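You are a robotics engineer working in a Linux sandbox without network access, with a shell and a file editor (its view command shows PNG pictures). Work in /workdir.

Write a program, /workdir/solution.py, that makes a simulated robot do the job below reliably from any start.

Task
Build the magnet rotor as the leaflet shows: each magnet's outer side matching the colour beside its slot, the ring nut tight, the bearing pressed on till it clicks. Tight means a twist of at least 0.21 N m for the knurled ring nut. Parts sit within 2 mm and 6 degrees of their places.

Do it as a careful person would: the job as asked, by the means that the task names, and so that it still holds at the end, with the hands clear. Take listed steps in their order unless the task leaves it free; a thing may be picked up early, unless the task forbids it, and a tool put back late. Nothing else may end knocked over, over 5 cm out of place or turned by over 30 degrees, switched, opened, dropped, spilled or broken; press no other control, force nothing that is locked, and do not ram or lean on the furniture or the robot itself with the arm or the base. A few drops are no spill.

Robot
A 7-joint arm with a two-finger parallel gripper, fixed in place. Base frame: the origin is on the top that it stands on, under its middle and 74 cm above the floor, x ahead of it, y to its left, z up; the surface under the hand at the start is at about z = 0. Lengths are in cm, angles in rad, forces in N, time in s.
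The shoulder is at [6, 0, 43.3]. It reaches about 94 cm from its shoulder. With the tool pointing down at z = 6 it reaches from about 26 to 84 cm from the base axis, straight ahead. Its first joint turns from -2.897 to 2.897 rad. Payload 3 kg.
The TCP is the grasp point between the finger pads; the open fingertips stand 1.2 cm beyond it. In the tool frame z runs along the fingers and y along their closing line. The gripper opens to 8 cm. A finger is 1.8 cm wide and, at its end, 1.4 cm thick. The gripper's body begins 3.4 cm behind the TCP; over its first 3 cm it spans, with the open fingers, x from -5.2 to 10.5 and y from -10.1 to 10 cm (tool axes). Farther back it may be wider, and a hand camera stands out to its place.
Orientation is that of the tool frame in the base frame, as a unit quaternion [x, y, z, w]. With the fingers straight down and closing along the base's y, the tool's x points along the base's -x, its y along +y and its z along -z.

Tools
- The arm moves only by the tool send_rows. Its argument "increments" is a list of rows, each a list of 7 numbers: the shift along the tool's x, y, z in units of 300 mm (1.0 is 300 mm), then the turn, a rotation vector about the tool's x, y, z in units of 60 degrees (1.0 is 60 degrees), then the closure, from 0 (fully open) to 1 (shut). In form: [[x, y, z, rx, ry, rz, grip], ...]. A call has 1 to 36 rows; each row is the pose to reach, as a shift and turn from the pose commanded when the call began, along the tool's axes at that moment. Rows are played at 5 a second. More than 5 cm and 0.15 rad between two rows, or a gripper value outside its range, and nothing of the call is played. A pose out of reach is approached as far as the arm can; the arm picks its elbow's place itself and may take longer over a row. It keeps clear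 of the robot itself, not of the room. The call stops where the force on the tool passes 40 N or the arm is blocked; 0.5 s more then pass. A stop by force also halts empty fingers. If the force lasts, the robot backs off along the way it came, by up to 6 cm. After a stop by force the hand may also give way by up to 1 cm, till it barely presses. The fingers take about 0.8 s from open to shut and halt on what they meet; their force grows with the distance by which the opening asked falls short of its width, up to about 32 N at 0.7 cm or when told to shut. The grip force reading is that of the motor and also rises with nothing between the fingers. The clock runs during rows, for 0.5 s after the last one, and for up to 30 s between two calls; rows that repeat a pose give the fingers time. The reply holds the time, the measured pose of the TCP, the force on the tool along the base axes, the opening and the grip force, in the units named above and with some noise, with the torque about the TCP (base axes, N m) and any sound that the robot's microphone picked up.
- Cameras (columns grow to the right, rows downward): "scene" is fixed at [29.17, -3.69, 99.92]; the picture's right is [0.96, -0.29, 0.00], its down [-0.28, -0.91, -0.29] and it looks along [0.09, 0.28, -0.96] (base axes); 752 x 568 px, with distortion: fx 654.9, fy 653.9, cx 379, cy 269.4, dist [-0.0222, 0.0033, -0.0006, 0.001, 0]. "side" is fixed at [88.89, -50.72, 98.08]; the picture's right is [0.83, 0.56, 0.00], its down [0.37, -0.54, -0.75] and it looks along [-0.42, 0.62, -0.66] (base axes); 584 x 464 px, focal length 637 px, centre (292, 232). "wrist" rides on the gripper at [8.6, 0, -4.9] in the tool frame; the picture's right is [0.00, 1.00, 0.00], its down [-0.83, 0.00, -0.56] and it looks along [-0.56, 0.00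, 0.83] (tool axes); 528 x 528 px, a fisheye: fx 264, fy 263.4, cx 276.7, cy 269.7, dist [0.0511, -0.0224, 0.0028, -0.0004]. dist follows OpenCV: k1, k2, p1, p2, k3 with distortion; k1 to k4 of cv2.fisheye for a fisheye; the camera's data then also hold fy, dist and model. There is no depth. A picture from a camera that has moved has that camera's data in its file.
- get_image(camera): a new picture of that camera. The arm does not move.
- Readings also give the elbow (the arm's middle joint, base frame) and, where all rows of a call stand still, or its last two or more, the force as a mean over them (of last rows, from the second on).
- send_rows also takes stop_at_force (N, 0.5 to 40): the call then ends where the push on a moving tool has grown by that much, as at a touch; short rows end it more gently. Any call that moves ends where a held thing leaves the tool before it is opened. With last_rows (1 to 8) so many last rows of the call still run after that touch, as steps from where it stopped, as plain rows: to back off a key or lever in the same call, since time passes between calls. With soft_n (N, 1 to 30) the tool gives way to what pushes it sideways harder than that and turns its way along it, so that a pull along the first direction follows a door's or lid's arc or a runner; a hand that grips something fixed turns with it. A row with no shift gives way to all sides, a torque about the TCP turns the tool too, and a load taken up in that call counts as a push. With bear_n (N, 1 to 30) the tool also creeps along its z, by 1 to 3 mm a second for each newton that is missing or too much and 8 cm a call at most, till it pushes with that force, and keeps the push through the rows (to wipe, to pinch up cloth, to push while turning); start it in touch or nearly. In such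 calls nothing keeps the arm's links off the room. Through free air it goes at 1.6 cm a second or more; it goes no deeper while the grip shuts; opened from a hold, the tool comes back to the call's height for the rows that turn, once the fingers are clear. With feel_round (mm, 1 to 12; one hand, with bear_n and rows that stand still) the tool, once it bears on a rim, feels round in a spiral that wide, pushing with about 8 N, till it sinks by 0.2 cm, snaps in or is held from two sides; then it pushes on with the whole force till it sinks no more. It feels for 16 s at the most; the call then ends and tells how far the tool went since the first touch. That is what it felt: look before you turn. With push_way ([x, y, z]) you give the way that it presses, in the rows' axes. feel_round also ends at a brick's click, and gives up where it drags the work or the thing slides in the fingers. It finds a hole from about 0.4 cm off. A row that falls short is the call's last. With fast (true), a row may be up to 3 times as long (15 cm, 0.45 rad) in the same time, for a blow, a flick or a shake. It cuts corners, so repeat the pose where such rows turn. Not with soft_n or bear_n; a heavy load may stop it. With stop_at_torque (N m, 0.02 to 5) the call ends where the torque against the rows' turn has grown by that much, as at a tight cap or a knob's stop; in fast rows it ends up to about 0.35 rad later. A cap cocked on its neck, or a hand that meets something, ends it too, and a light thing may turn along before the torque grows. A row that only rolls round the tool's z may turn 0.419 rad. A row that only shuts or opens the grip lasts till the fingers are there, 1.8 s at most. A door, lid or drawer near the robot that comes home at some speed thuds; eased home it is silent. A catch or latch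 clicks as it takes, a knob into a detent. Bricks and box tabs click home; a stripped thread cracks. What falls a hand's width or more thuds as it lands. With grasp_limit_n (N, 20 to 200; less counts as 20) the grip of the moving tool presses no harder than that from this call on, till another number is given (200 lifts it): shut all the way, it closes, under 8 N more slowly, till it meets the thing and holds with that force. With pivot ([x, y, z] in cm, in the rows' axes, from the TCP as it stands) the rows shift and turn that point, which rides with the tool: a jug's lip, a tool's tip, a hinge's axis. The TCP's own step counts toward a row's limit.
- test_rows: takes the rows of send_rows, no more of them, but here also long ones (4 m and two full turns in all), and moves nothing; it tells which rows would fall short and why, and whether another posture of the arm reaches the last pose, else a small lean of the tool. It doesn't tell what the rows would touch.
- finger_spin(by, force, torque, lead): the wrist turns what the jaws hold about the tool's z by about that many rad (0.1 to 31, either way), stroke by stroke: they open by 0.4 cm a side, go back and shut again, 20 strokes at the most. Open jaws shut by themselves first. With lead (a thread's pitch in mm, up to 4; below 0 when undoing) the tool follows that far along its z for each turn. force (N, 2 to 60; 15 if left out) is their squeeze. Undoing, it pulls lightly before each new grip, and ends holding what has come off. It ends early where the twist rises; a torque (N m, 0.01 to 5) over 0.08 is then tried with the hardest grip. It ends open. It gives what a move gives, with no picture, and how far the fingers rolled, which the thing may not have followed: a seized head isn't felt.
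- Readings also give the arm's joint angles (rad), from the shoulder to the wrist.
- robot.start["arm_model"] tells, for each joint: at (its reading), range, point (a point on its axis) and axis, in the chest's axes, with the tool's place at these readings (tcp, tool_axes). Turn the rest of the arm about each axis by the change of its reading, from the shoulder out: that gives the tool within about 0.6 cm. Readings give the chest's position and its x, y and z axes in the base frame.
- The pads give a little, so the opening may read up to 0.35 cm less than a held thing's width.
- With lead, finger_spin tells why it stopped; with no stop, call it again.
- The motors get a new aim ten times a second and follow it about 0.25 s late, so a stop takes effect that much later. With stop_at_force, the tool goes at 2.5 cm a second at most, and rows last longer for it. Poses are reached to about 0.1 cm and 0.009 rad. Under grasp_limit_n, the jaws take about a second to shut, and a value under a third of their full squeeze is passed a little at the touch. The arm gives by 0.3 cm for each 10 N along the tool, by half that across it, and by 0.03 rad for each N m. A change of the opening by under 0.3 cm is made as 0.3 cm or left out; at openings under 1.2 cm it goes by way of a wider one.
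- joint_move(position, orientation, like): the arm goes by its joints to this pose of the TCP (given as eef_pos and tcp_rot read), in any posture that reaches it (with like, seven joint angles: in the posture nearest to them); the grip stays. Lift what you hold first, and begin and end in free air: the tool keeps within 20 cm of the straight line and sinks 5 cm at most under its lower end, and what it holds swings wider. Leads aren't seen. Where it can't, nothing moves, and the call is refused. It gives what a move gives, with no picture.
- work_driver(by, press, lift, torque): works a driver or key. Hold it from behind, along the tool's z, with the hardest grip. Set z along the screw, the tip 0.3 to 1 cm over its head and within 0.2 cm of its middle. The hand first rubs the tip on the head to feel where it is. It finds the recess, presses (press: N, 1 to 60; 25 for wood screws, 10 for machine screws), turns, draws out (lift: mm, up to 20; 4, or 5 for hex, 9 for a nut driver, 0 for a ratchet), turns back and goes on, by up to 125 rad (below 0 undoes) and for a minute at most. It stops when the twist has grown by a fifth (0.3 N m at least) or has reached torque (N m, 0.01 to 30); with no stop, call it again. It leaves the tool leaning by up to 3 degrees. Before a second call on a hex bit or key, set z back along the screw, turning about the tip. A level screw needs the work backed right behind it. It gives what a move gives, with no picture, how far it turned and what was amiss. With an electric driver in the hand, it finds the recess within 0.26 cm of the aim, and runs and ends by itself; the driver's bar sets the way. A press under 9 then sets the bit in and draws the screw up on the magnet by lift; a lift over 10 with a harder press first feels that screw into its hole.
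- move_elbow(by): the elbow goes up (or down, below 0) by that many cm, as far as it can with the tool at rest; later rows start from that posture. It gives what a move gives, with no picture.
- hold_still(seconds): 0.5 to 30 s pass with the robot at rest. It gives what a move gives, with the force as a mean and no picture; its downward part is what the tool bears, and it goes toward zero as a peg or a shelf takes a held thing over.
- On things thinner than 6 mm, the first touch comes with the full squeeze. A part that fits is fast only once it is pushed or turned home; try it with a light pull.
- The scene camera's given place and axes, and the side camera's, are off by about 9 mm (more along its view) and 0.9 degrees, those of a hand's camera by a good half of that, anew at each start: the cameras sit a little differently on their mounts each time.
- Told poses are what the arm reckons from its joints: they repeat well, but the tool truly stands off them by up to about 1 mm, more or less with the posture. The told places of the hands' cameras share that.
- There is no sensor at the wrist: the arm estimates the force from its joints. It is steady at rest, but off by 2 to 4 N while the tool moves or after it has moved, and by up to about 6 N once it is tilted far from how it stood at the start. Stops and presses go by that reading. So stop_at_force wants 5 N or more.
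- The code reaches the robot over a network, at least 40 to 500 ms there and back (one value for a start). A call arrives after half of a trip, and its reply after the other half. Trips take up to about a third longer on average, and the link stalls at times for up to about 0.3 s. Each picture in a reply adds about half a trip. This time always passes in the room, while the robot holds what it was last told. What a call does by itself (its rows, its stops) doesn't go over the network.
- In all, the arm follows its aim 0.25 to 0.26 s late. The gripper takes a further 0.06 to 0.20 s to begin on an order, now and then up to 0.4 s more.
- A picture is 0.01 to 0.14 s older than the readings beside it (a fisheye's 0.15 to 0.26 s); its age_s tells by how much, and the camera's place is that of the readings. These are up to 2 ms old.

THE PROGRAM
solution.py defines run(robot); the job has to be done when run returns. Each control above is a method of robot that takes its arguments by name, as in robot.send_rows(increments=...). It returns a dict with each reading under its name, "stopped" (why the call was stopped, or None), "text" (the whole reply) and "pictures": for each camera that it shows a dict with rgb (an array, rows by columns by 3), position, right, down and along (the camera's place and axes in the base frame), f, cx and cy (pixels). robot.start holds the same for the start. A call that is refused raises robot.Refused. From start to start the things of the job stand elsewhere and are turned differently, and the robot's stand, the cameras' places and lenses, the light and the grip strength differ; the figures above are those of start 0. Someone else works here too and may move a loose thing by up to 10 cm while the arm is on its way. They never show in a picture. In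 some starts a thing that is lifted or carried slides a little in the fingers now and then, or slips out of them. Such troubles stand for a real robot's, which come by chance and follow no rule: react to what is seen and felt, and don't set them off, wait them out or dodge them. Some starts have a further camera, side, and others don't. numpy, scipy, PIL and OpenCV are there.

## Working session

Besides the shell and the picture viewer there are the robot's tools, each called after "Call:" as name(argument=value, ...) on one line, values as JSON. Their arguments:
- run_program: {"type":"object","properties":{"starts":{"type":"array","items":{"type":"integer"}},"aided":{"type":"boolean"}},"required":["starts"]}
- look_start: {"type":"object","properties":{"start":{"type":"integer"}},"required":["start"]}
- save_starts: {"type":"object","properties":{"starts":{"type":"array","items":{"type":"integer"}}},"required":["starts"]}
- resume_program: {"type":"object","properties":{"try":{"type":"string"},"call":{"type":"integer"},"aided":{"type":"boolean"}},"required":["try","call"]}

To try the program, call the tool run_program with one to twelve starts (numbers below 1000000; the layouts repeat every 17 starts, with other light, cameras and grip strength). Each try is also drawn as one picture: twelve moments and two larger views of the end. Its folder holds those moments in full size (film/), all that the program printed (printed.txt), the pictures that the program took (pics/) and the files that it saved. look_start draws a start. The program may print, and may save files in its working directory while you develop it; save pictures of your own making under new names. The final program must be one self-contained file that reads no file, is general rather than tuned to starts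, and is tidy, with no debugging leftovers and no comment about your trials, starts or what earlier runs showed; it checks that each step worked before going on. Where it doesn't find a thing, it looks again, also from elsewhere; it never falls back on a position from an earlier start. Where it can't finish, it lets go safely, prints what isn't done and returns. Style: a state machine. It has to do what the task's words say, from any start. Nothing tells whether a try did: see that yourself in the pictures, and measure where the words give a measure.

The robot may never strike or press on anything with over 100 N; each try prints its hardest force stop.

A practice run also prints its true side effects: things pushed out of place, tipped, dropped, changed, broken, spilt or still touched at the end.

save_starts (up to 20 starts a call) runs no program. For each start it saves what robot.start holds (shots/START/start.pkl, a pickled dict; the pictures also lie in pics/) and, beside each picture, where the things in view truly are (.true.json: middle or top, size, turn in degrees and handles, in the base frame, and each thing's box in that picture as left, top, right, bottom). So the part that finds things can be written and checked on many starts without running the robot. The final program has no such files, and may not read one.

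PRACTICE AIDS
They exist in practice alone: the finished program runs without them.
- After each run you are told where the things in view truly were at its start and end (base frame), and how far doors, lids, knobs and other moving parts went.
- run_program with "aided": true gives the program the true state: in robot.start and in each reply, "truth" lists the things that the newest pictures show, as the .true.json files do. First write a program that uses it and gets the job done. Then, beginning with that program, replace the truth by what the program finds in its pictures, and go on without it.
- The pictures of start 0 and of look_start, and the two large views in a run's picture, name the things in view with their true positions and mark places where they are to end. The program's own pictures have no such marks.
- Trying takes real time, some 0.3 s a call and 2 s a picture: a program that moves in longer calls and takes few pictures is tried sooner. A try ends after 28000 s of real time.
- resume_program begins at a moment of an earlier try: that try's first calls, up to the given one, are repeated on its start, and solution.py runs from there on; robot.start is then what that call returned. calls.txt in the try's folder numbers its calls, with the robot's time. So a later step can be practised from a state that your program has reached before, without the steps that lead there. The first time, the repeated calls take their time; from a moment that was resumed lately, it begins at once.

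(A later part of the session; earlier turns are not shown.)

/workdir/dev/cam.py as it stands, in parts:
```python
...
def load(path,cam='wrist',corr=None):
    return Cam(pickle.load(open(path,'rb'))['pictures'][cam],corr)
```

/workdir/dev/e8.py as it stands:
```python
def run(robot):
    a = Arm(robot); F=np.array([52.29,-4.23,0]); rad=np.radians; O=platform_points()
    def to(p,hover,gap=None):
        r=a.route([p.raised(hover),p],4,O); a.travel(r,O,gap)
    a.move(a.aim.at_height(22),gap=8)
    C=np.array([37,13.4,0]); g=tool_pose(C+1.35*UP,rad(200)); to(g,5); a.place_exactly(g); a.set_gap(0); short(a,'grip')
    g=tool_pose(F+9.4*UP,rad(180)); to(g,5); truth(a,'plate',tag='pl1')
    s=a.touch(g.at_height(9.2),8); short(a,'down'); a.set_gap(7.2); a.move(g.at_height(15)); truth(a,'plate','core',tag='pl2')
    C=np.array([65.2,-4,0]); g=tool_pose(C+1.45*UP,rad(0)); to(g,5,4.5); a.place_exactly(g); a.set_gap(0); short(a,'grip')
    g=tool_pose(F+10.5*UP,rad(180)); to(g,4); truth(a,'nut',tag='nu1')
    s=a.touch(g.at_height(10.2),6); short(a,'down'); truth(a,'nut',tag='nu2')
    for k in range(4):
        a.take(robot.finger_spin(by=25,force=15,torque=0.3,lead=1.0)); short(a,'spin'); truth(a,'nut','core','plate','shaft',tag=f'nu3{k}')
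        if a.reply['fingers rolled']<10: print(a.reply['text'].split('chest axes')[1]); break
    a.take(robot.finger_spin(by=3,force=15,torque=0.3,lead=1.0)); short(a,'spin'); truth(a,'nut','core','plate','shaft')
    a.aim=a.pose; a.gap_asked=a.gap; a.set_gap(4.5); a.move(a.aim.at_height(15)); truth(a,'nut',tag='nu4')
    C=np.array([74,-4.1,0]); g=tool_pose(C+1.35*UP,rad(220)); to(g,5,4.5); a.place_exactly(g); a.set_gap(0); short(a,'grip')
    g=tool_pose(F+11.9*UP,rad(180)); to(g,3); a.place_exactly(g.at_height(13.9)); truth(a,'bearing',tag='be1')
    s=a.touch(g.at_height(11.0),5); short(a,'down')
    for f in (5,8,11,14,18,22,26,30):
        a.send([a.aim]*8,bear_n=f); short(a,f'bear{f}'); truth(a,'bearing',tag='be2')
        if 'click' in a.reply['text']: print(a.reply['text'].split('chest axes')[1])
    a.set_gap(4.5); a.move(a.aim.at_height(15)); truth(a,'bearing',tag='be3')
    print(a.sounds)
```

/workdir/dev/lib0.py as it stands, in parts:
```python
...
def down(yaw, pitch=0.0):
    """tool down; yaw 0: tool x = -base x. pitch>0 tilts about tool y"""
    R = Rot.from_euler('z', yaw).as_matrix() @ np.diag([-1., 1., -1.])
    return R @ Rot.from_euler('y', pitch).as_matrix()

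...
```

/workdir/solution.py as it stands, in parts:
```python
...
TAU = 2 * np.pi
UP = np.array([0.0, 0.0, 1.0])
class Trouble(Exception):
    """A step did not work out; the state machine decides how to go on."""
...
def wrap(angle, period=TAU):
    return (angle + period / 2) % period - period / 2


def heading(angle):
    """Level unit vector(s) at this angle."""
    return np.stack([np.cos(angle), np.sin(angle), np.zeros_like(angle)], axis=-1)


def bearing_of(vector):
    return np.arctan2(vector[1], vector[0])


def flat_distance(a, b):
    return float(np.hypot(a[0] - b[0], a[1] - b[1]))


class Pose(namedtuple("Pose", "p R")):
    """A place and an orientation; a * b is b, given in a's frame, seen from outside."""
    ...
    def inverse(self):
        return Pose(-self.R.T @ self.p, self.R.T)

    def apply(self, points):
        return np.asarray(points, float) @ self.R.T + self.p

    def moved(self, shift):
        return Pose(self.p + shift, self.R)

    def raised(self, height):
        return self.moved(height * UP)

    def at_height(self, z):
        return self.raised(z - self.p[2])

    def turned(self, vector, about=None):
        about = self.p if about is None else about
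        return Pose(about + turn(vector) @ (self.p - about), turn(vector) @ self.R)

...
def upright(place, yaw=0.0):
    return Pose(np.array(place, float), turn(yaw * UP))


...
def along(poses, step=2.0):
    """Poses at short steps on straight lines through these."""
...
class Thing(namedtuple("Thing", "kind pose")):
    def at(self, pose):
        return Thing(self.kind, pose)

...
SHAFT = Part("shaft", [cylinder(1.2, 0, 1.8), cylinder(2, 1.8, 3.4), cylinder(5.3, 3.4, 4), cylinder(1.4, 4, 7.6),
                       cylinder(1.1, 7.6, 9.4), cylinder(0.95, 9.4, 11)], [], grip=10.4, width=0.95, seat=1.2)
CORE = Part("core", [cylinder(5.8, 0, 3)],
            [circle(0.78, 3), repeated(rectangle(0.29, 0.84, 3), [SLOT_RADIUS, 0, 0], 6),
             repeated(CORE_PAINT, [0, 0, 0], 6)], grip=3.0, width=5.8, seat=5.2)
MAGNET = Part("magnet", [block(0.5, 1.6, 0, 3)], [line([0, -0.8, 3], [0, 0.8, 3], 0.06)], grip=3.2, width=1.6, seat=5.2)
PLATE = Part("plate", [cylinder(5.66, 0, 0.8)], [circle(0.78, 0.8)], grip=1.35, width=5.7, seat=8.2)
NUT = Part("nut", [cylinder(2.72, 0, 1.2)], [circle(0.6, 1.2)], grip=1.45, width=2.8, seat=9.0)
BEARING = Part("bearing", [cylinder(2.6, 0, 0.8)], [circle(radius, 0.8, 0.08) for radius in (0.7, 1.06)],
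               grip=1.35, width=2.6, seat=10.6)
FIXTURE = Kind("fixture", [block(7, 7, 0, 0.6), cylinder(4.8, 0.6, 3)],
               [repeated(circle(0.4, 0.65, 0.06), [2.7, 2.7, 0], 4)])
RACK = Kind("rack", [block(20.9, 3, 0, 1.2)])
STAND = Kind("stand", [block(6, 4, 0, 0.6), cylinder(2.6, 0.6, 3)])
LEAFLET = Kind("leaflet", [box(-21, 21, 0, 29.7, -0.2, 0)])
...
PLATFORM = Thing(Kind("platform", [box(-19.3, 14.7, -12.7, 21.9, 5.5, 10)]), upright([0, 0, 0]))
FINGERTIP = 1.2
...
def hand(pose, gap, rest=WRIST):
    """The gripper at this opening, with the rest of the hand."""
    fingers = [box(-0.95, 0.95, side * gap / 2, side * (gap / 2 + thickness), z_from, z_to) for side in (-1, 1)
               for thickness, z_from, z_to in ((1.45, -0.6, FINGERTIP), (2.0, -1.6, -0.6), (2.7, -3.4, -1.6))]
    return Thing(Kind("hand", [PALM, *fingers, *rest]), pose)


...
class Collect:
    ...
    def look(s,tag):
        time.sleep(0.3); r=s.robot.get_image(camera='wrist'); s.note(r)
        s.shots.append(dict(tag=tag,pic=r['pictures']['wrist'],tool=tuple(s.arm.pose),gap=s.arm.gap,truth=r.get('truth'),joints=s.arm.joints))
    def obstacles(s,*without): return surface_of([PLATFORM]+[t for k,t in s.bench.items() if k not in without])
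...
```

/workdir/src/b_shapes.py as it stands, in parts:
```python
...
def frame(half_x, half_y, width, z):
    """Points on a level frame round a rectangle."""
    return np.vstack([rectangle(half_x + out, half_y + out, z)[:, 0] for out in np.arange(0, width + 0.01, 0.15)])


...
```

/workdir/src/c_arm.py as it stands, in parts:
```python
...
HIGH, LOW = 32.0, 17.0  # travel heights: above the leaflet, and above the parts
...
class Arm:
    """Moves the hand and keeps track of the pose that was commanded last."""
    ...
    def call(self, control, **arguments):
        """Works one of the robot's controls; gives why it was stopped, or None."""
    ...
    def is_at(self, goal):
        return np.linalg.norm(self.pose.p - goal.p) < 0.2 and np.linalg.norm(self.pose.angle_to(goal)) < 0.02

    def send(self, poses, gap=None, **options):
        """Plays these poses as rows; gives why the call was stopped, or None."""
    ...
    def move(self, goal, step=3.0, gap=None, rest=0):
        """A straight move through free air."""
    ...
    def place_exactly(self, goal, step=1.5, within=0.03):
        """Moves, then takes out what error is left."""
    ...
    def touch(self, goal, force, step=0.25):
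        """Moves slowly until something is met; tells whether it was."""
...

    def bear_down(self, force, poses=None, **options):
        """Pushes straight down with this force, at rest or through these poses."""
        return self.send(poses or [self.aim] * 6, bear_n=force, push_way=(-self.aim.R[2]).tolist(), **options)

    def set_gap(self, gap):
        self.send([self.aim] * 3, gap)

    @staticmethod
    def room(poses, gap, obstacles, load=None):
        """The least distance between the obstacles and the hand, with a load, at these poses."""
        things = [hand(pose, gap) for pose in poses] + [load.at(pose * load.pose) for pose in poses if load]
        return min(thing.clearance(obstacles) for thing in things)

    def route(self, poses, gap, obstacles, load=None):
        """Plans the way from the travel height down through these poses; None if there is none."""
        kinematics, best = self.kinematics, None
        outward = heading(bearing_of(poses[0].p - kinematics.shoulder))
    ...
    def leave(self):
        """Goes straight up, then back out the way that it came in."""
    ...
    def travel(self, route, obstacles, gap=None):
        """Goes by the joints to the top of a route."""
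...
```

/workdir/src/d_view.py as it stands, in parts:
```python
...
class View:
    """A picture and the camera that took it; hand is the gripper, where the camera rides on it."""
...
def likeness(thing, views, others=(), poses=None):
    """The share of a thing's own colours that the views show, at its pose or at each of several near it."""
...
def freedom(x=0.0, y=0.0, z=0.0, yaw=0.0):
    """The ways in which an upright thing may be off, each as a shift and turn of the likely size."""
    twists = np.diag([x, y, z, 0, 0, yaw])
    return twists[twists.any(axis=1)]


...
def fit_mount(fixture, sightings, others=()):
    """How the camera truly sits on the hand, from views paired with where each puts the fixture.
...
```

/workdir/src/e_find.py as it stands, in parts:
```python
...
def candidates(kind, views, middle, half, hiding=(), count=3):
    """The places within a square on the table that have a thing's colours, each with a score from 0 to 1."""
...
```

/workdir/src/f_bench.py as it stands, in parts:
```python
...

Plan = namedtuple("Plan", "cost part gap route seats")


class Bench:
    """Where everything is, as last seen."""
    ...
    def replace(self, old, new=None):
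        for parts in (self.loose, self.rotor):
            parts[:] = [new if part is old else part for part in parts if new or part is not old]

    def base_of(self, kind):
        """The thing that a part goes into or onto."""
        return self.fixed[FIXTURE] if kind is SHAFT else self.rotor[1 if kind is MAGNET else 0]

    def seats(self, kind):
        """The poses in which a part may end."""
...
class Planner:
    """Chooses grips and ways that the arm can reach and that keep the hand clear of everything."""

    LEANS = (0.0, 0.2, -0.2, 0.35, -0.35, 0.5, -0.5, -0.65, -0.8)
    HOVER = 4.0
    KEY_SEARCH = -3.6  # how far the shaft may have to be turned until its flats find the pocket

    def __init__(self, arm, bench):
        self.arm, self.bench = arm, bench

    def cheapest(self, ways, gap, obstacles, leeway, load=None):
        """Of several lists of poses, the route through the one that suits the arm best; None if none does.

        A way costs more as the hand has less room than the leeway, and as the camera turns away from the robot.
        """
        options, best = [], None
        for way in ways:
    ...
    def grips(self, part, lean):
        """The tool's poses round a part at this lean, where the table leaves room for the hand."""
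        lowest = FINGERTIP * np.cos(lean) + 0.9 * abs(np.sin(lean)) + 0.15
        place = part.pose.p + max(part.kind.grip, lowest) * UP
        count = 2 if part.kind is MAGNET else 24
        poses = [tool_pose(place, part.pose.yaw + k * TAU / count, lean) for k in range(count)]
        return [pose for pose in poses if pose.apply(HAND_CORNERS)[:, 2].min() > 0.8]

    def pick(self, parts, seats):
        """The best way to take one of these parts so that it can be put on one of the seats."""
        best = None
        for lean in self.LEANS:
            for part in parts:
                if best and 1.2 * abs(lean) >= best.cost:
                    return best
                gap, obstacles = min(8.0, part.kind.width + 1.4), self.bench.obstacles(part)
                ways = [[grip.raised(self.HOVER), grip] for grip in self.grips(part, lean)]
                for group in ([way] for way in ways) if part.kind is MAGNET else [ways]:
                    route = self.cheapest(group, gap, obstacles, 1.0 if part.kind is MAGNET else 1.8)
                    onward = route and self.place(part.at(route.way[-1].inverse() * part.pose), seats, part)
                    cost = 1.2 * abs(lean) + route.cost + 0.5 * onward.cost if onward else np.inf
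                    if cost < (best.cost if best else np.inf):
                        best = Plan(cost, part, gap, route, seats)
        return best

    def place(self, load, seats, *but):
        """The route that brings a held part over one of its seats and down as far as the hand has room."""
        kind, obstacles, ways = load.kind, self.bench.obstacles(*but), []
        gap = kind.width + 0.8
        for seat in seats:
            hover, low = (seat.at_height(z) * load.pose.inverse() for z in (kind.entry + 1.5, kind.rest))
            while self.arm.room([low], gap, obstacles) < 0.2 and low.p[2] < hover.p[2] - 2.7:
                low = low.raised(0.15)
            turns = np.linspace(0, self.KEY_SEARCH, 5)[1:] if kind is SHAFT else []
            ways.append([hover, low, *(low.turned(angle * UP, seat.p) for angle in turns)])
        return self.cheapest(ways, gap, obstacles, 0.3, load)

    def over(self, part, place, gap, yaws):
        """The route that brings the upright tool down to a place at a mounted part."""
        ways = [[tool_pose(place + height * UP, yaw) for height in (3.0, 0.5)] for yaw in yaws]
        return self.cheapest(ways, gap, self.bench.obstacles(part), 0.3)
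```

```bash
cd /workdir; python - <<'E'
s=open('src/f_bench.py').read()
a=s.index('    def place(self'); b=s.index('    def over(self')
s=s[:a]+'''    def descent(self, load, seat, obstacles):
        """The tool's poses with a held part over its seat, and as far down as the hand has room."""
        kind = load.kind
        hover, low = (seat.at_height(z) * load.pose.inverse() for z in (kind.entry + 1.5, kind.rest))
        while self.arm.room([low], kind.width + 0.8, obstacles) < 0.2 and low.p[2] < hover.p[2] - 2.7:
            low = low.raised(0.15)
        turns = np.linspace(0, KEY_SEARCH, 5)[1:] if kind is SHAFT else []
        return [hover, low, *(low.turned(angle * UP, seat.p) for angle in turns)]

    def place(self, load, seats, *but):
        """The route that brings a held part down to one of its seats."""
        obstacles = self.bench.obstacles(*but)
        ways = [self.descent(load, seat, obstacles) for seat in seats]
        return self.cheapest(ways, load.kind.width + 0.8, obstacles, 0.3, load)

'''+s[b:]
s=s.replace('''    KEY_SEARCH = -3.6  # how far the shaft may have to be turned until its flats find the pocket
''','')
s=s.replace('''Plan = namedtuple("Plan", "cost part gap route seats")
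''','''KEY_SEARCH = -3.6  # how far the shaft may have to be turned until its flats find the pocket

Plan = namedtuple("Plan", "cost part gap route")
''')
s=s.replace("Plan(cost, part, gap, route, seats)","Plan(cost, part, gap, route)")
open('src/f_bench.py','w').write(s)
E
cat > src/g_scout.py <<'E'


class Scout:
    """Takes the pictures and keeps the bench up to date."""

    def __init__(self, robot, arm, bench, planner):
        self.robot, self.arm, self.bench, self.planner = robot, arm, bench, planner
        self.mount = None  # how the hand's camera sits against its told pose

    def look(self):
        time.sleep(0.3)  # a picture is a little older than its readings
        picture = self.robot.get_image(camera="wrist")["pictures"]["wrist"]
        return View(picture, hand(self.arm.pose, self.arm.gap, []), self.mount)

    def tour(self, stations):
        """Views from those stations that the arm can get to; a station is what Planner.view takes."""
        views = []
        for station in stations:
            route = self.planner.view(*station)
            if route:
                self.arm.travel(route, self.bench.obstacles(), 8.0)
                views.append(self.look())
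        return views

    def find(self, kind, views, middle, half, least=0.3):
        """The likeliest thing of this kind round a place, or None."""
        found = sightings(kind, views, middle, half, self.bench.things())
        if not found or found[0][0] < least:
            return None
        thing = found[0][1]
        return thing.at(thing.pose.at_height(0)) if thing.pose.p[2] < 0.3 else thing

    def find_fixture(self):
        """Roughly where the fixture is: from the first pictures, or else from others."""
        views = [View(picture, hand(self.arm.pose, self.arm.gap, []) if name == "wrist" else None)
                 for name, picture in self.robot.start["pictures"].items()]
        for side in (0.0, 0.8, -0.8, 1.5, -1.5, None):
            found = [candidate for view in views
                     for candidate in candidates(FIXTURE, [view], np.array([45.0, 0, 0]), 70, [PLATFORM], 1)]
            score, fixture = max(found, key=lambda candidate: candidate[0], default=(0, None))
            if score > 0.1:
                return fixture
            if side is not None:
                views = self.tour([(50 * heading(side), HIGH)])
                views.append(View(self.robot.get_image(camera="scene")["pictures"]["scene"]))
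        raise Trouble("the fixture is not to be seen")

    def calibrate(self, views, rough):
        """Finds how the camera sits on the hand, and with that the fixture's true pose."""
        found = [(score, view, fixture) for view in views
                 for score, fixture in sightings(FIXTURE, [view], rough.pose.p, 5, [PLATFORM])[:1]]
        if len(found) < 3:
            raise Trouble("the fixture does not show from near by")
        best = max(found, key=lambda sighting: sighting[0])[2]
        fits = [(view, *fit(best.at(upright(fixture.pose.p, best.pose.yaw)), [view], freedom(0.25, 0.25, yaw=0.03)))
                for _, view, fixture in found]
        good = [(view, fixture) for view, fixture, quality in fits if quality > 0.3]
        mount, fixture, quality = fit_mount(best, good) if len(good) >= 3 else (None, None, 0)
        if quality < 0.3:
            raise Trouble("the views of the fixture do not agree")
        self.mount = mount
        for view in views:
            view.camera = view.told * mount
        return fixture

    def survey(self):
        """Maps the bench: first from above the leaflet, then from lower down."""
        bench, arm = self.bench, self.arm
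        bench.fixed, bench.loose, arm.travel_height = {PLATFORM.kind: PLATFORM}, [], HIGH
        rough = self.find_fixture()
        middle = rough.pose.p
        outward = 18 * heading(bearing_of(middle - arm.kinematics.shoulder))
        high = self.tour([(middle - outward, HIGH), *((middle, HIGH, swivel) for swivel in (-1.4, 0, 1.4)),
                          (middle + outward, HIGH)])
        leaflet = self.find(LEAFLET_FOOT, high, middle, 45, 0.12)
        if not leaflet:
            high += self.tour([(middle + 22 * heading(k * TAU / 4), HIGH, 0.7) for k in range(4)])
            leaflet = self.find(LEAFLET_FOOT, high, middle, 45, 0.12)
        if leaflet:
            bench.fixed[LEAFLET] = leaflet
        arm.travel_height = LOW
        views = high + self.tour([(middle, LOW, *side) for side in ((2.1, 4), (0.7, -6), (-0.7, 4), (-2.1, -6))])
        bench.fixed[FIXTURE] = self.calibrate(views, rough)
        if leaflet:
            bench.fixed[LEAFLET] = fit(leaflet, high, freedom(0.4, 0.4, yaw=0.02), bench.things(leaflet))[0]
        self.find_rack(views)
        for kind in (CORE, PLATE, STAND, SHAFT, BEARING, NUT):
            thing = self.find(kind, views, middle, 46)
            if thing and kind is STAND:
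                bench.fixed[STAND] = thing
            elif thing:
                bench.loose.append(thing)

    def find_rack(self, views):
        """Notes the rack and its magnets; of the fixture's like sides, its x is the one along the rack."""
        bench, fixture = self.bench, self.bench.fixed[FIXTURE]
        rack = self.find(RACK, views, fixture.pose.p, 46)
        if not rack:
            raise Trouble("the rack is not to be seen")
        yaw = rack.pose.yaw + wrap(fixture.pose.yaw - rack.pose.yaw, FIXTURE.period)
        bench.fixed.update({RACK: rack, FIXTURE: fixture.at(upright(fixture.pose.p, yaw))})
        bench.loose += self.racked_magnets(views)

    def racked_magnets(self, views):
        """The magnets that stand in the rack, each the way round that its colours tell."""
        pockets = [Thing(MAGNET, self.bench.fixed[RACK].pose * pocket) for pocket in RACK_POCKETS]
        magnets = []
        for magnet in pockets:
            others = [thing for thing in self.bench.things() + pockets if thing is not magnet]
            ways = [magnet, magnet.at(magnet.pose.turned(np.pi * UP))]
            scores = [likeness(way, views, others) for way in ways]
            if max(scores) > 0.15:
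                magnets.append(ways[np.argmax(scores)])
        return magnets

    def refit(self, thing, views, twists, others):
        """A thing as the views have it, near where it was; None if the last view does not bear it out."""
        seen, quality = fit(thing, views, twists, others)
        return seen if quality > 0.25 and likeness(seen, views[-1:], others) > 0.25 else None

    def follow(self, thing, views, spread):
        """Brings a thing on the bench up to date; gives it, or None where it is not seen."""
        twists = freedom(spread, spread, yaw=0.04 * (thing.kind.period > 0))
        if thing.kind is SHAFT and self.bench.rotor:  # in its pocket the shaft can only lean
            twists = np.eye(6)[3:5] * spread / SHAFT.height
        seen = self.refit(thing, views, twists, self.bench.things(thing) + self.arm.held())
        self.bench.replace(thing, seen or thing)
        return seen

    def follow_load(self, view):
        """Brings the held part's place in the fingers up to date; tells whether it is seen there."""
        arm = self.arm
        part, = arm.held()
        seen = self.refit(part, [view], freedom(0.12, 0.12, yaw=0.03 * (part.kind is CORE)), self.bench.things())
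        if seen:
            arm.load = seen.at(arm.pose.inverse() * seen.pose)
        return seen is not None

    def search(self, kind, place):
        """Looks for a loose part: round the place where it was last, then all over the bench."""
        middle = self.bench.fixed[FIXTURE].pose.p
        near = [(place, LOW, swivel, -3) for swivel in (-1.0, 1.0)]
        wide = [(middle + 20 * heading(k * TAU / 5), LOW + 8, (-1) ** k) for k in range(5)]
        views = []
        for stations, centre, half in ((near, place, 15), (wide, middle, 55)):
            views += self.tour(stations)
            part = views and self.find(kind, views, centre, half)
            if part:
                self.bench.loose.append(part)
                return
        raise Trouble("it is not to be found")
E
cat > src/h_job.py <<'E'


# ---------------------------------------------------------------- the job

class Job:
    """The state machine: each state does one step, checks it, and gives the state to go on with."""

    PATIENCE = 8  # how many troubles one part may give
    TWIST = 0.3  # N m; tight is 0.21

    def __init__(self, robot):
        self.arm, self.bench = Arm(robot), Bench()
        self.planner = Planner(self.arm, self.bench)
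        self.scout = Scout(robot, self.arm, self.bench, self.planner)
        self.done = 0  # how many parts are checked to be home
        self.surveyed = self.fastened = False
        self.troubles = 0
        self.plan = self.descent = self.last_place = None

    @property
    def kind(self):
        return ORDER[self.done]

    def run(self):
        state = self.survey
        while state:
            try:
                state = state()
            except Trouble as trouble:
                print(f"{state.__name__}: {trouble}")
                self.troubles += 1
                state = self.recover if self.troubles <= self.PATIENCE else self.give_up

    def survey(self):
        self.scout.survey()
        self.surveyed, self.last_place = True, self.bench.fixed[FIXTURE].pose.p
        return self.choose

    def choose(self):
        """Picks the next part and the way to take it."""
        parts = [part for part in self.bench.loose if part.kind is self.kind]
        if not parts:
            return self.search
        self.plan = self.planner.pick(parts, self.bench.seats(self.kind))
        if not self.plan:
            for part in parts:
                self.lose(part)
            raise Trouble(f"the hand can't get at the {self.kind.name}")
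        return self.approach

    def lose(self, part):
        self.bench.replace(part)
        self.last_place = part.pose.p * [1, 1, 0]

    def search(self):
        self.scout.search(self.kind, self.last_place)
        return self.choose

    def approach(self):
        """Comes down over the part, and makes sure on the way that it is still there."""
        arm, (_, planned, gap, route) = self.arm, self.plan
        arm.travel(route, self.bench.obstacles(), gap)
        part, views = planned, []
        for pose in route.way[:2]:
            if not arm.is_at(pose):
                arm.move(pose, rest=1)
            views.append(self.scout.look())
            seen = self.scout.follow(part, views, 0.25)
            if not seen:
                self.lose(part)
                raise Trouble(f"the {part.kind.name} is not where it was")
            part = seen
            if flat_distance(part.pose.p, planned.pose.p) > 0.5:
                return self.choose
        shift = part.pose * planned.pose.inverse()
        self.plan = self.plan._replace(part=part, route=route._replace(way=[shift * pose for pose in route.way]))
        return self.grasp

    def grasp(self):
        arm, part, grip = self.arm, self.plan.part, self.plan.route.way[-1]
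        arm.place_exactly(grip.raised(Planner.HOVER - 1.5), within=0.05)
        if arm.touch(grip, 8, 0.4) and arm.pose.p[2] > grip.p[2] + 0.25:
            raise Trouble(f"the fingers met something at the {part.kind.name}")
        arm.place_exactly(grip, within=0.05)
        arm.send([arm.aim] * 7, 0.0)
        if not arm.grips(part.kind):
            arm.set_gap(self.plan.gap)
            raise Trouble(f"the fingers did not close on the {part.kind.name}")
        self.bench.replace(part)
        arm.take(part)
        self.scout.follow_load(self.scout.look())
        arm.move(arm.aim.raised(2.0), step=0.6)
        return self.carry

    def carry(self):
        """Brings the part over its seat, and measures both in one picture."""
        arm, bench, kind = self.arm, self.bench, self.kind
        route = self.planner.place(arm.load, bench.seats(kind))
        if not route:
            raise Trouble(f"the {kind.name} can't be brought to its seat")
        arm.travel(route, bench.obstacles())
        arm.move(route.way[1], rest=1)
        view = self.scout.look()
        if not (arm.grips(kind) and self.scout.follow_load(view)):
            raise Trouble(f"the {kind.name} is not in the fingers as it was taken")
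        self.scout.follow(bench.base_of(kind), [view], 0.1)
        held, = arm.held()
        seat = min(bench.seats(kind), key=lambda seat: abs(wrap(seat.yaw - held.pose.yaw)))
        self.plan = self.plan._replace(part=held.at(seat))
        self.descent = self.planner.descent(arm.load, seat, bench.obstacles())
        return self.mount

    def mount(self):
        """Lowers the part onto the rotor, and lets go once it is guided."""
        arm, part, (hover, low, *_) = self.arm, self.plan.part, self.descent
        rim = hover.p[2] - 1.5
        arm.place_exactly(hover.at_height(rim + 0.5))
        if part.kind is SHAFT:
            self.key_in(low, rim)
        else:
            self.slide_on(low)
        if arm.pose.p[2] > rim - 1.0:
            raise Trouble(f"the {part.kind.name} does not go on")
        arm.load = None
        self.bench.rotor.append(part)
        arm.set_gap(part.kind.width + 0.8)
        return self.inspect

    def slide_on(self, low):
        """Goes down, and feels for the hole wherever the part is held up."""
        arm = self.arm
        for _ in range(4):
            if not arm.touch(arm.aim.at_height(low.p[2]), 8) or arm.pose.p[2] < low.p[2] + 0.3:
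                return
            before = arm.pose.p[2]
            arm.bear_down(6, feel_round=3)
            if not low.p[2] + 0.3 < arm.pose.p[2] < before - 0.15:
                return

    def key_in(self, low, rim):
        """Turns the shaft on the fixture, the way that the nut will, until its flats drop into the pocket."""
        arm, axis = self.arm, self.plan.part.pose.p
        arm.touch(low, 8)
        for angles in np.split(np.linspace(0, KEY_SEARCH, 91)[1:], 10):
            if arm.pose.p[2] < rim - 0.4:
                break
            arm.bear_down(4, [low.turned(angle * UP, axis).at_height(arm.aim.p[2]) for angle in angles])
        for force in (6, 6, 10):
            if arm.pose.p[2] > low.p[2] + 0.15:
                arm.bear_down(force)

    def inspect(self):
        """Looks whether the last part is on the rotor and how far down."""
        part, kind = self.bench.rotor[-1], self.kind
        height = self.measure(part)
        if height is None:
            self.lose(self.bench.rotor[-1])
            raise Trouble(f"the {kind.name} is not on the rotor")
        if kind is NUT and not self.fastened:
            return self.tighten
        if (kind is BEARING and not self.fastened) or height > kind.seat + 0.3:
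            return self.press
        return self.accept

    def measure(self, part):
        """The height of a mounted part's foot, from a slanted and a steep view; None if it is not there."""
        arm, bench, scout = self.arm, self.bench, self.scout
        if flat_distance(arm.aim.p, part.pose.p) > 2.0:
            self.go_over(part, LOW - 3, part.kind.width + 0.8)
        arm.move(arm.aim.at_height(max(14.0, part.pose.p[2] + part.kind.height + 3.5)), step=1.5, rest=1)
        views = [scout.look()]
        back = arm.aim.at_height(LOW + 0.5).moved(-3.5 * heading(arm.aim.yaw))
        if arm.kinematics.follow(along([arm.aim, back]), arm.joints) is None:
            back = arm.aim.at_height(LOW + 0.5)
        arm.move(back, rest=1)
        views.append(scout.look())
        if part.kind is not SHAFT:
            scout.follow(bench.base_of(part.kind), views, 0.1)
        others = bench.things(part)
        trials = [part.at(part.pose.at_height(z)) for z in np.arange(part.kind.seat, part.kind.entry + 0.1, 0.3)]
        trial = max(trials, key=lambda trial: likeness(trial, views, others) - 0.02 * trial.pose.p[2])
        seen = scout.refit(trial, views, freedom(0.1, 0.1, 0.2, 0.04 * (part.kind is CORE)), others)
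        if seen and part.kind is CORE:
            bench.replace(part, seen.at(seen.pose.at_height(CORE.seat)))
        return seen and seen.pose.p[2]

    def go_over(self, part, height, gap, turning=0.0):
        """Brings the upright tool over a mounted part, to just above this height."""
        yaws = part.pose.yaw + (np.array([0, np.pi]) if part.kind is MAGNET else np.arange(12) * TAU / 12)
        place = part.pose.p if part.kind is MAGNET else self.bench.seats(NUT)[0].p
        route = self.planner.over(part, upright(place).at_height(height).p, gap, yaws)
        if not route:
            raise Trouble(f"the hand can't get at the {part.kind.name}")
        self.arm.travel(route, self.bench.obstacles(), gap)
        self.arm.move(route.way[1])
        return route.way[2].at_height(height)

    def tighten(self):
        """Screws the nut down until the twist has risen."""
        arm, nut = self.arm, self.bench.rotor[-1]
        grip = self.go_over(nut, NUT.rest + NUT.grip, NUT.width + 1.4)
        arm.place_exactly(grip.raised(2.0))
        if arm.touch(grip, 8) and arm.pose.p[2] > grip.p[2] + 0.25:
            raise Trouble("the fingers met something at the ring nut")
        for _ in range(5):
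            stopped = arm.call("finger_spin", by=25, force=15, torque=self.TWIST, lead=1.0)
            arm.gap_asked = max(arm.gap, NUT.width + 1.0)
            if stopped:
                break
        self.fastened = "rose to the torque" in (stopped or "")
        if not self.fastened:
            raise Trouble(f"the ring nut did not come tight: {stopped}")
        return self.inspect

    def press(self):
        """Pushes the part home with the fingertips; the bearing till it clicks."""
        arm, part, kind = self.arm, self.bench.rotor[-1], self.kind
        home = kind.seat + kind.height + FINGERTIP
        gap = {MAGNET: 0.0, BEARING: 1.45}.get(kind, 2.2)
        goal = self.go_over(part, max(home, SHAFT.seat + SHAFT.height + FINGERTIP - 1.0), gap)
        arm.place_exactly(arm.aim)
        arm.touch(goal.at_height(home - 0.3), 8)
        arm.sounds.clear()
        for force in (12, 18, 24, 30) if kind is BEARING else (10,):
            arm.bear_down(force, [goal.at_height(arm.aim.p[2])] * 8)
            if arm.sounds:
                break
        self.fastened = any(word in sound for sound in arm.sounds for word in ("snap", "click"))
        arm.move(arm.aim.raised(1.5), step=0.5)
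        if not self.fastened:
            raise Trouble(f"the {kind.name} needed a push" if kind is not BEARING else "the bearing did not click")
        return self.inspect

    def accept(self):
        bench = self.bench
        if self.kind is CORE:  # the slots that point along the arm's reach leave it the least choice: they go first
            core = bench.rotor[-1].pose
            outward = bearing_of(core.p - self.arm.kinematics.shoulder)
            bench.slots = sorted(range(6), key=lambda slot: -abs(np.cos(core.yaw + slot * TAU / 6 - outward)))
        elif self.kind is MAGNET:
            bench.slots.pop(0)
        self.done, self.troubles, self.fastened = self.done + 1, 0, False
        return self.choose if self.done < len(ORDER) else self.finish

    def recover(self):
        """Backs off, and takes the job up where the hand and the bench now stand."""
        arm = self.arm
        arm.aim = arm.pose
        if arm.load and not arm.grips(arm.load.kind):
            self.lose(*arm.held())
            arm.load = None
        arm.leave()
        if not self.surveyed:
            return self.survey
        if self.done == len(ORDER):
            return self.finish
        if arm.load:
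            return self.carry
        return self.inspect if len(self.bench.rotor) > self.done else self.choose

    def finish(self):
        self.arm.leave()
        self.arm.move(self.arm.aim.at_height(max(self.arm.aim.p[2], LOW + 6)))
        print("The rotor is built.")

    def give_up(self):
        print("Not done:", ", ".join(kind.name for kind in ORDER[self.done:]))
        try:
            self.arm.leave()
        except Trouble as trouble:
            print(f"The hand could not be drawn back: {trouble}")


def run(robot):
    Job(robot).run()
E
python - <<'E'
s=open('/workdir/src/c_arm.py').read()
s=s.replace('''    @staticmethod
    def room(''','''    def grips(self, kind):
        """Tells whether the fingers stand as wide as they do on such a part."""
        return -0.4 < self.gap - kind.width < 0.2

    def take(self, part):
        """Notes that the fingers hold this part, which they have drawn to their middle."""
        place, axes = self.pose.inverse() * part.pose
        self.load = part.at(Pose(place * [1, 0, 1], axes))

    def held(self):
        """What the hand holds, as a list of things in the base frame."""
        return [self.load.at(self.pose * self.load.pose)] if self.load else []

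    @staticmethod
    def room(''')
open('/workdir/src/c_arm.py','w').write(s)
E
cat > dev/log.py <<'E'


# ================================================================ development logging (not part of the solution)
import pickle, sys, traceback
np.set_printoptions(precision=2, suppress=True, linewidth=200)
LOG = open('log.txt', 'w'); SHOTS = []; CTX = {}
def say(*a): print(*a, file=LOG, flush=True)
def _true(kind, near):
    w = kind.name.split()[-1]
    c = [t for t in CTX.get('truth') or [] if t['name'].split()[-1] == w]
    return min(c, key=lambda t: np.linalg.norm(np.array(t['centre']) - near)) if c else None
def _err(thing):
    c = thing.pose.apply([0, 0, thing.kind.height / 2]); t = _true(thing.kind, c)
    if not t: return f'at {thing.pose.p} yaw {np.degrees(thing.pose.yaw):.0f}'
    return f"at {thing.pose.p} err {c - t['centre']} dyaw {np.degrees(wrap(thing.pose.yaw - np.radians(t['yaw']), thing.kind.period or 1e-9)):.0f} tilt {t.get('tilt')}"
class _Robot:
    def __init__(s, r): s.r = r; s.start = r.start; s.Refused = r.Refused; s.n = 0
    def __getattr__(s, name):
        def f(**k):
            s.n += 1
            try: r = getattr(s.r, name)(**k)
            except s.Refused as e: say(f'    #{s.n} {name} REFUSED {e}'); raise
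            if name == 'get_image': CTX['truth'] = r.get('truth'); CTX['pic'] = r['pictures'].get('wrist')
            o = {a: b for a, b in k.items() if a not in ('increments', 'position', 'orientation', 'like', 'push_way', 'camera')}
            if o or r.get('stopped') or r.get('heard'):
                say(f"    #{s.n} t{r['time']:.0f} {name} {o} p {r['eef_pos']} F {r['ft_force']} gap {r['finger_gap']}", *[f'{a}: {str(r[a])[:150]}' for a in ('stopped', 'heard', 'fingers rolled') if r.get(a)])
            return r
        return f
_look = Scout.look
def look(self):
    v = _look(self); j = CTX['job']
    SHOTS.append(dict(tag=f"{CTX['state']} {ORDER[min(j.done, 10)].name} {j.done}", pic=CTX['pic'], tool=tuple(self.arm.pose), gap=self.arm.gap, truth=CTX['truth'], mount=self.mount and tuple(self.mount), call=self.robot.n,
                      things=[(t.kind.name, tuple(t.pose)) for t in self.bench.things()], held=[(t.kind.name, tuple(t.pose)) for t in self.arm.held()]))
    say(f'  shot {len(SHOTS) - 1} call {self.robot.n}')
    return v
Scout.look = look
_refit = Scout.refit
def refit(self, thing, views, twists, others):
    seen, q = fit(thing, views, twists, others); l = likeness(seen, views[-1:], others); r = _refit(self, thing, views, twists, others)
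    say(f'  refit {thing.kind.name} n{len(views)} q {q:.2f} like {l:.2f} moved {seen.pose.apply([0,0,seen.kind.height]) - thing.pose.apply([0,0,thing.kind.height])}', _err(seen), '' if r else 'REJECTED')
    return r
Scout.refit = refit
_sightings = sightings
def sightings(kind, views, *a):
    r = _sightings(kind, views, *a)
    say(f'  sightings {kind.name} n{len(views)}', [round(s, 2) for s, _ in r], _err(r[0][1]) if r else '')
    return r
def _wrap(name):
    f = getattr(Job, name)
    def g(self):
        CTX['state'] = name; p = self.arm.pose
        say(f"[{name}] {ORDER[min(self.done, 10)].name} {self.done} t{self.arm.reply['time']:.0f} cpu{time.process_time():.0f} call {self.scout.robot.n} p {p.p} yaw {np.degrees(p.yaw):.0f} lean {-p.R[2, 0]:.2f} gap {self.arm.gap}")
        try: return f(self)
        except Trouble as e: say('  TROUBLE', e); print(f'  ({self.done}) ', end=''); raise
    g.__name__ = name; setattr(Job, name, g)
for _n in STATES: _wrap(_n)
def run(robot):
    job = CTX['job'] = Job(_Robot(robot))
    try:
        if 'prepare' in globals(): prepare(job)
        job.run()
    except Exception: traceback.print_exc(file=sys.stdout)
    finally: pickle.dump(dict(shots=SHOTS, truth=CTX.get('truth'), start=robot.start.get('pictures')), open('shots.pkl', 'wb'))
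    print('time', job.arm.reply['time'])
E
cat > dev/mk.sh <<'E'
#!/bin/bash
# usage: mk.sh [dev|final] [extra dev files]
cd /workdir
cat src/[a-h]_*.py > /tmp/sol.py
if [ "$1" = dev ]; then
  shift
  echo "STATES = [n for n in 'survey choose search approach grasp carry mount inspect tighten press accept recover finish give_up put_down stand_up regrip'.split() if hasattr(Job, n)]" >> /tmp/sol.py
  cat dev/log.py "$@" >> /tmp/sol.py
fi
cp /tmp/sol.py solution.py; python -m pyflakes solution.py 2>/dev/null | head; python -c "import ast;ast.parse(open('solution.py').read())"; wc -l solution.py
E
chmod +x dev/mk.sh; dev/mk.sh dev
```

```text
1490 solution.py
```

Call:
run_program(starts=[10], aided=true)

```text
start 10: the program ran to its end; ended at 758 s after 349 calls; force stops 0; side effects: pole magnet5 is still touched; picture: runs/013_start10/film.png
truly, at the start (base frame, cm): rotor shaft middle [48.2, -19.6, 5.5], turned -115.0 degrees; balancing plate middle [37.0, 13.4, 0.4], turned 131.0 degrees; slotted rotor core middle [27.8, 6.1, 1.5], turned 20.0 degrees; rotor magnet middle [60.8, -17.0, 1.9], turned -45.0 degrees; rotor magnet middle [63.1, -19.2, 1.9], turned 135.0 degrees; rotor magnet middle [65.3, -21.5, 1.9], turned 135.0 degrees; rotor magnet middle [67.6, -23.8, 1.9], turned -45.0 degrees; rotor magnet middle [69.9, -26.0, 1.9], turned 135.0 degrees; rotor magnet middle [72.1, -28.3, 1.9], turned -45.0 degrees; knurled ring nut middle [65.2, -4.0, 0.6], turned 112.0 degrees; rotor bearing middle [74.0, -4.1, 0.4], turned -90.0 degrees
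truly, at the end (base frame, cm): rotor shaft middle [52.4, -4.3, 6.7], turned -45.0 degrees; balancing plate middle [37.0, 13.4, 0.4], turned 131.0 degrees; slotted rotor core middle [52.4, -4.2, 6.7], turned 9.0 degrees; rotor magnet middle [45.1, -7.6, 0.3], turned -122.0 degrees; rotor magnet middle [43.3, 2.1, 0.3], turned 128.0 degrees; rotor magnet middle [54.4, -3.9, 6.7], turned 10.0 degrees; rotor magnet middle [50.8, -13.7, 0.8], turned 17.0 degrees; rotor magnet middle [54.6, -3.9, 15.5], turned 11.0 degrees; rotor magnet middle [50.3, -4.6, 6.7], turned 9.0 degrees; knurled ring nut middle [65.2, -4.0, 0.6], turned 112.0 degrees; rotor bearing middle [74.0, -4.1, 0.4], turned -90.0 degrees; leaflet middle [78.5, 13.1, 13.3], turned -51.0 degrees
  (2) mount: the magnet does not go on
  (2) inspect: the magnet is not on the rotor
  (2) mount: the magnet does not go on
  (2) inspect: the magnet is not on the rotor
  (2) inspect: the magnet is not on the rotor
  (3) inspect: the magnet is not on the rotor
  (3) mount: the magnet does not go on
  (3) mount: the magnet does not go on
  (3) mount: the magnet does not go on
  (3) mount: the magnet does not go on
  (3) mount: the magnet does not go on
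  (3) mount: the magnet does not go on
  (3) mount: the magnet does not go on
  (3) mount: the magnet does not go on
Not done: magnet, magnet, magnet, magnet, magnet, plate, ring nut, bearing
time 757.6
```

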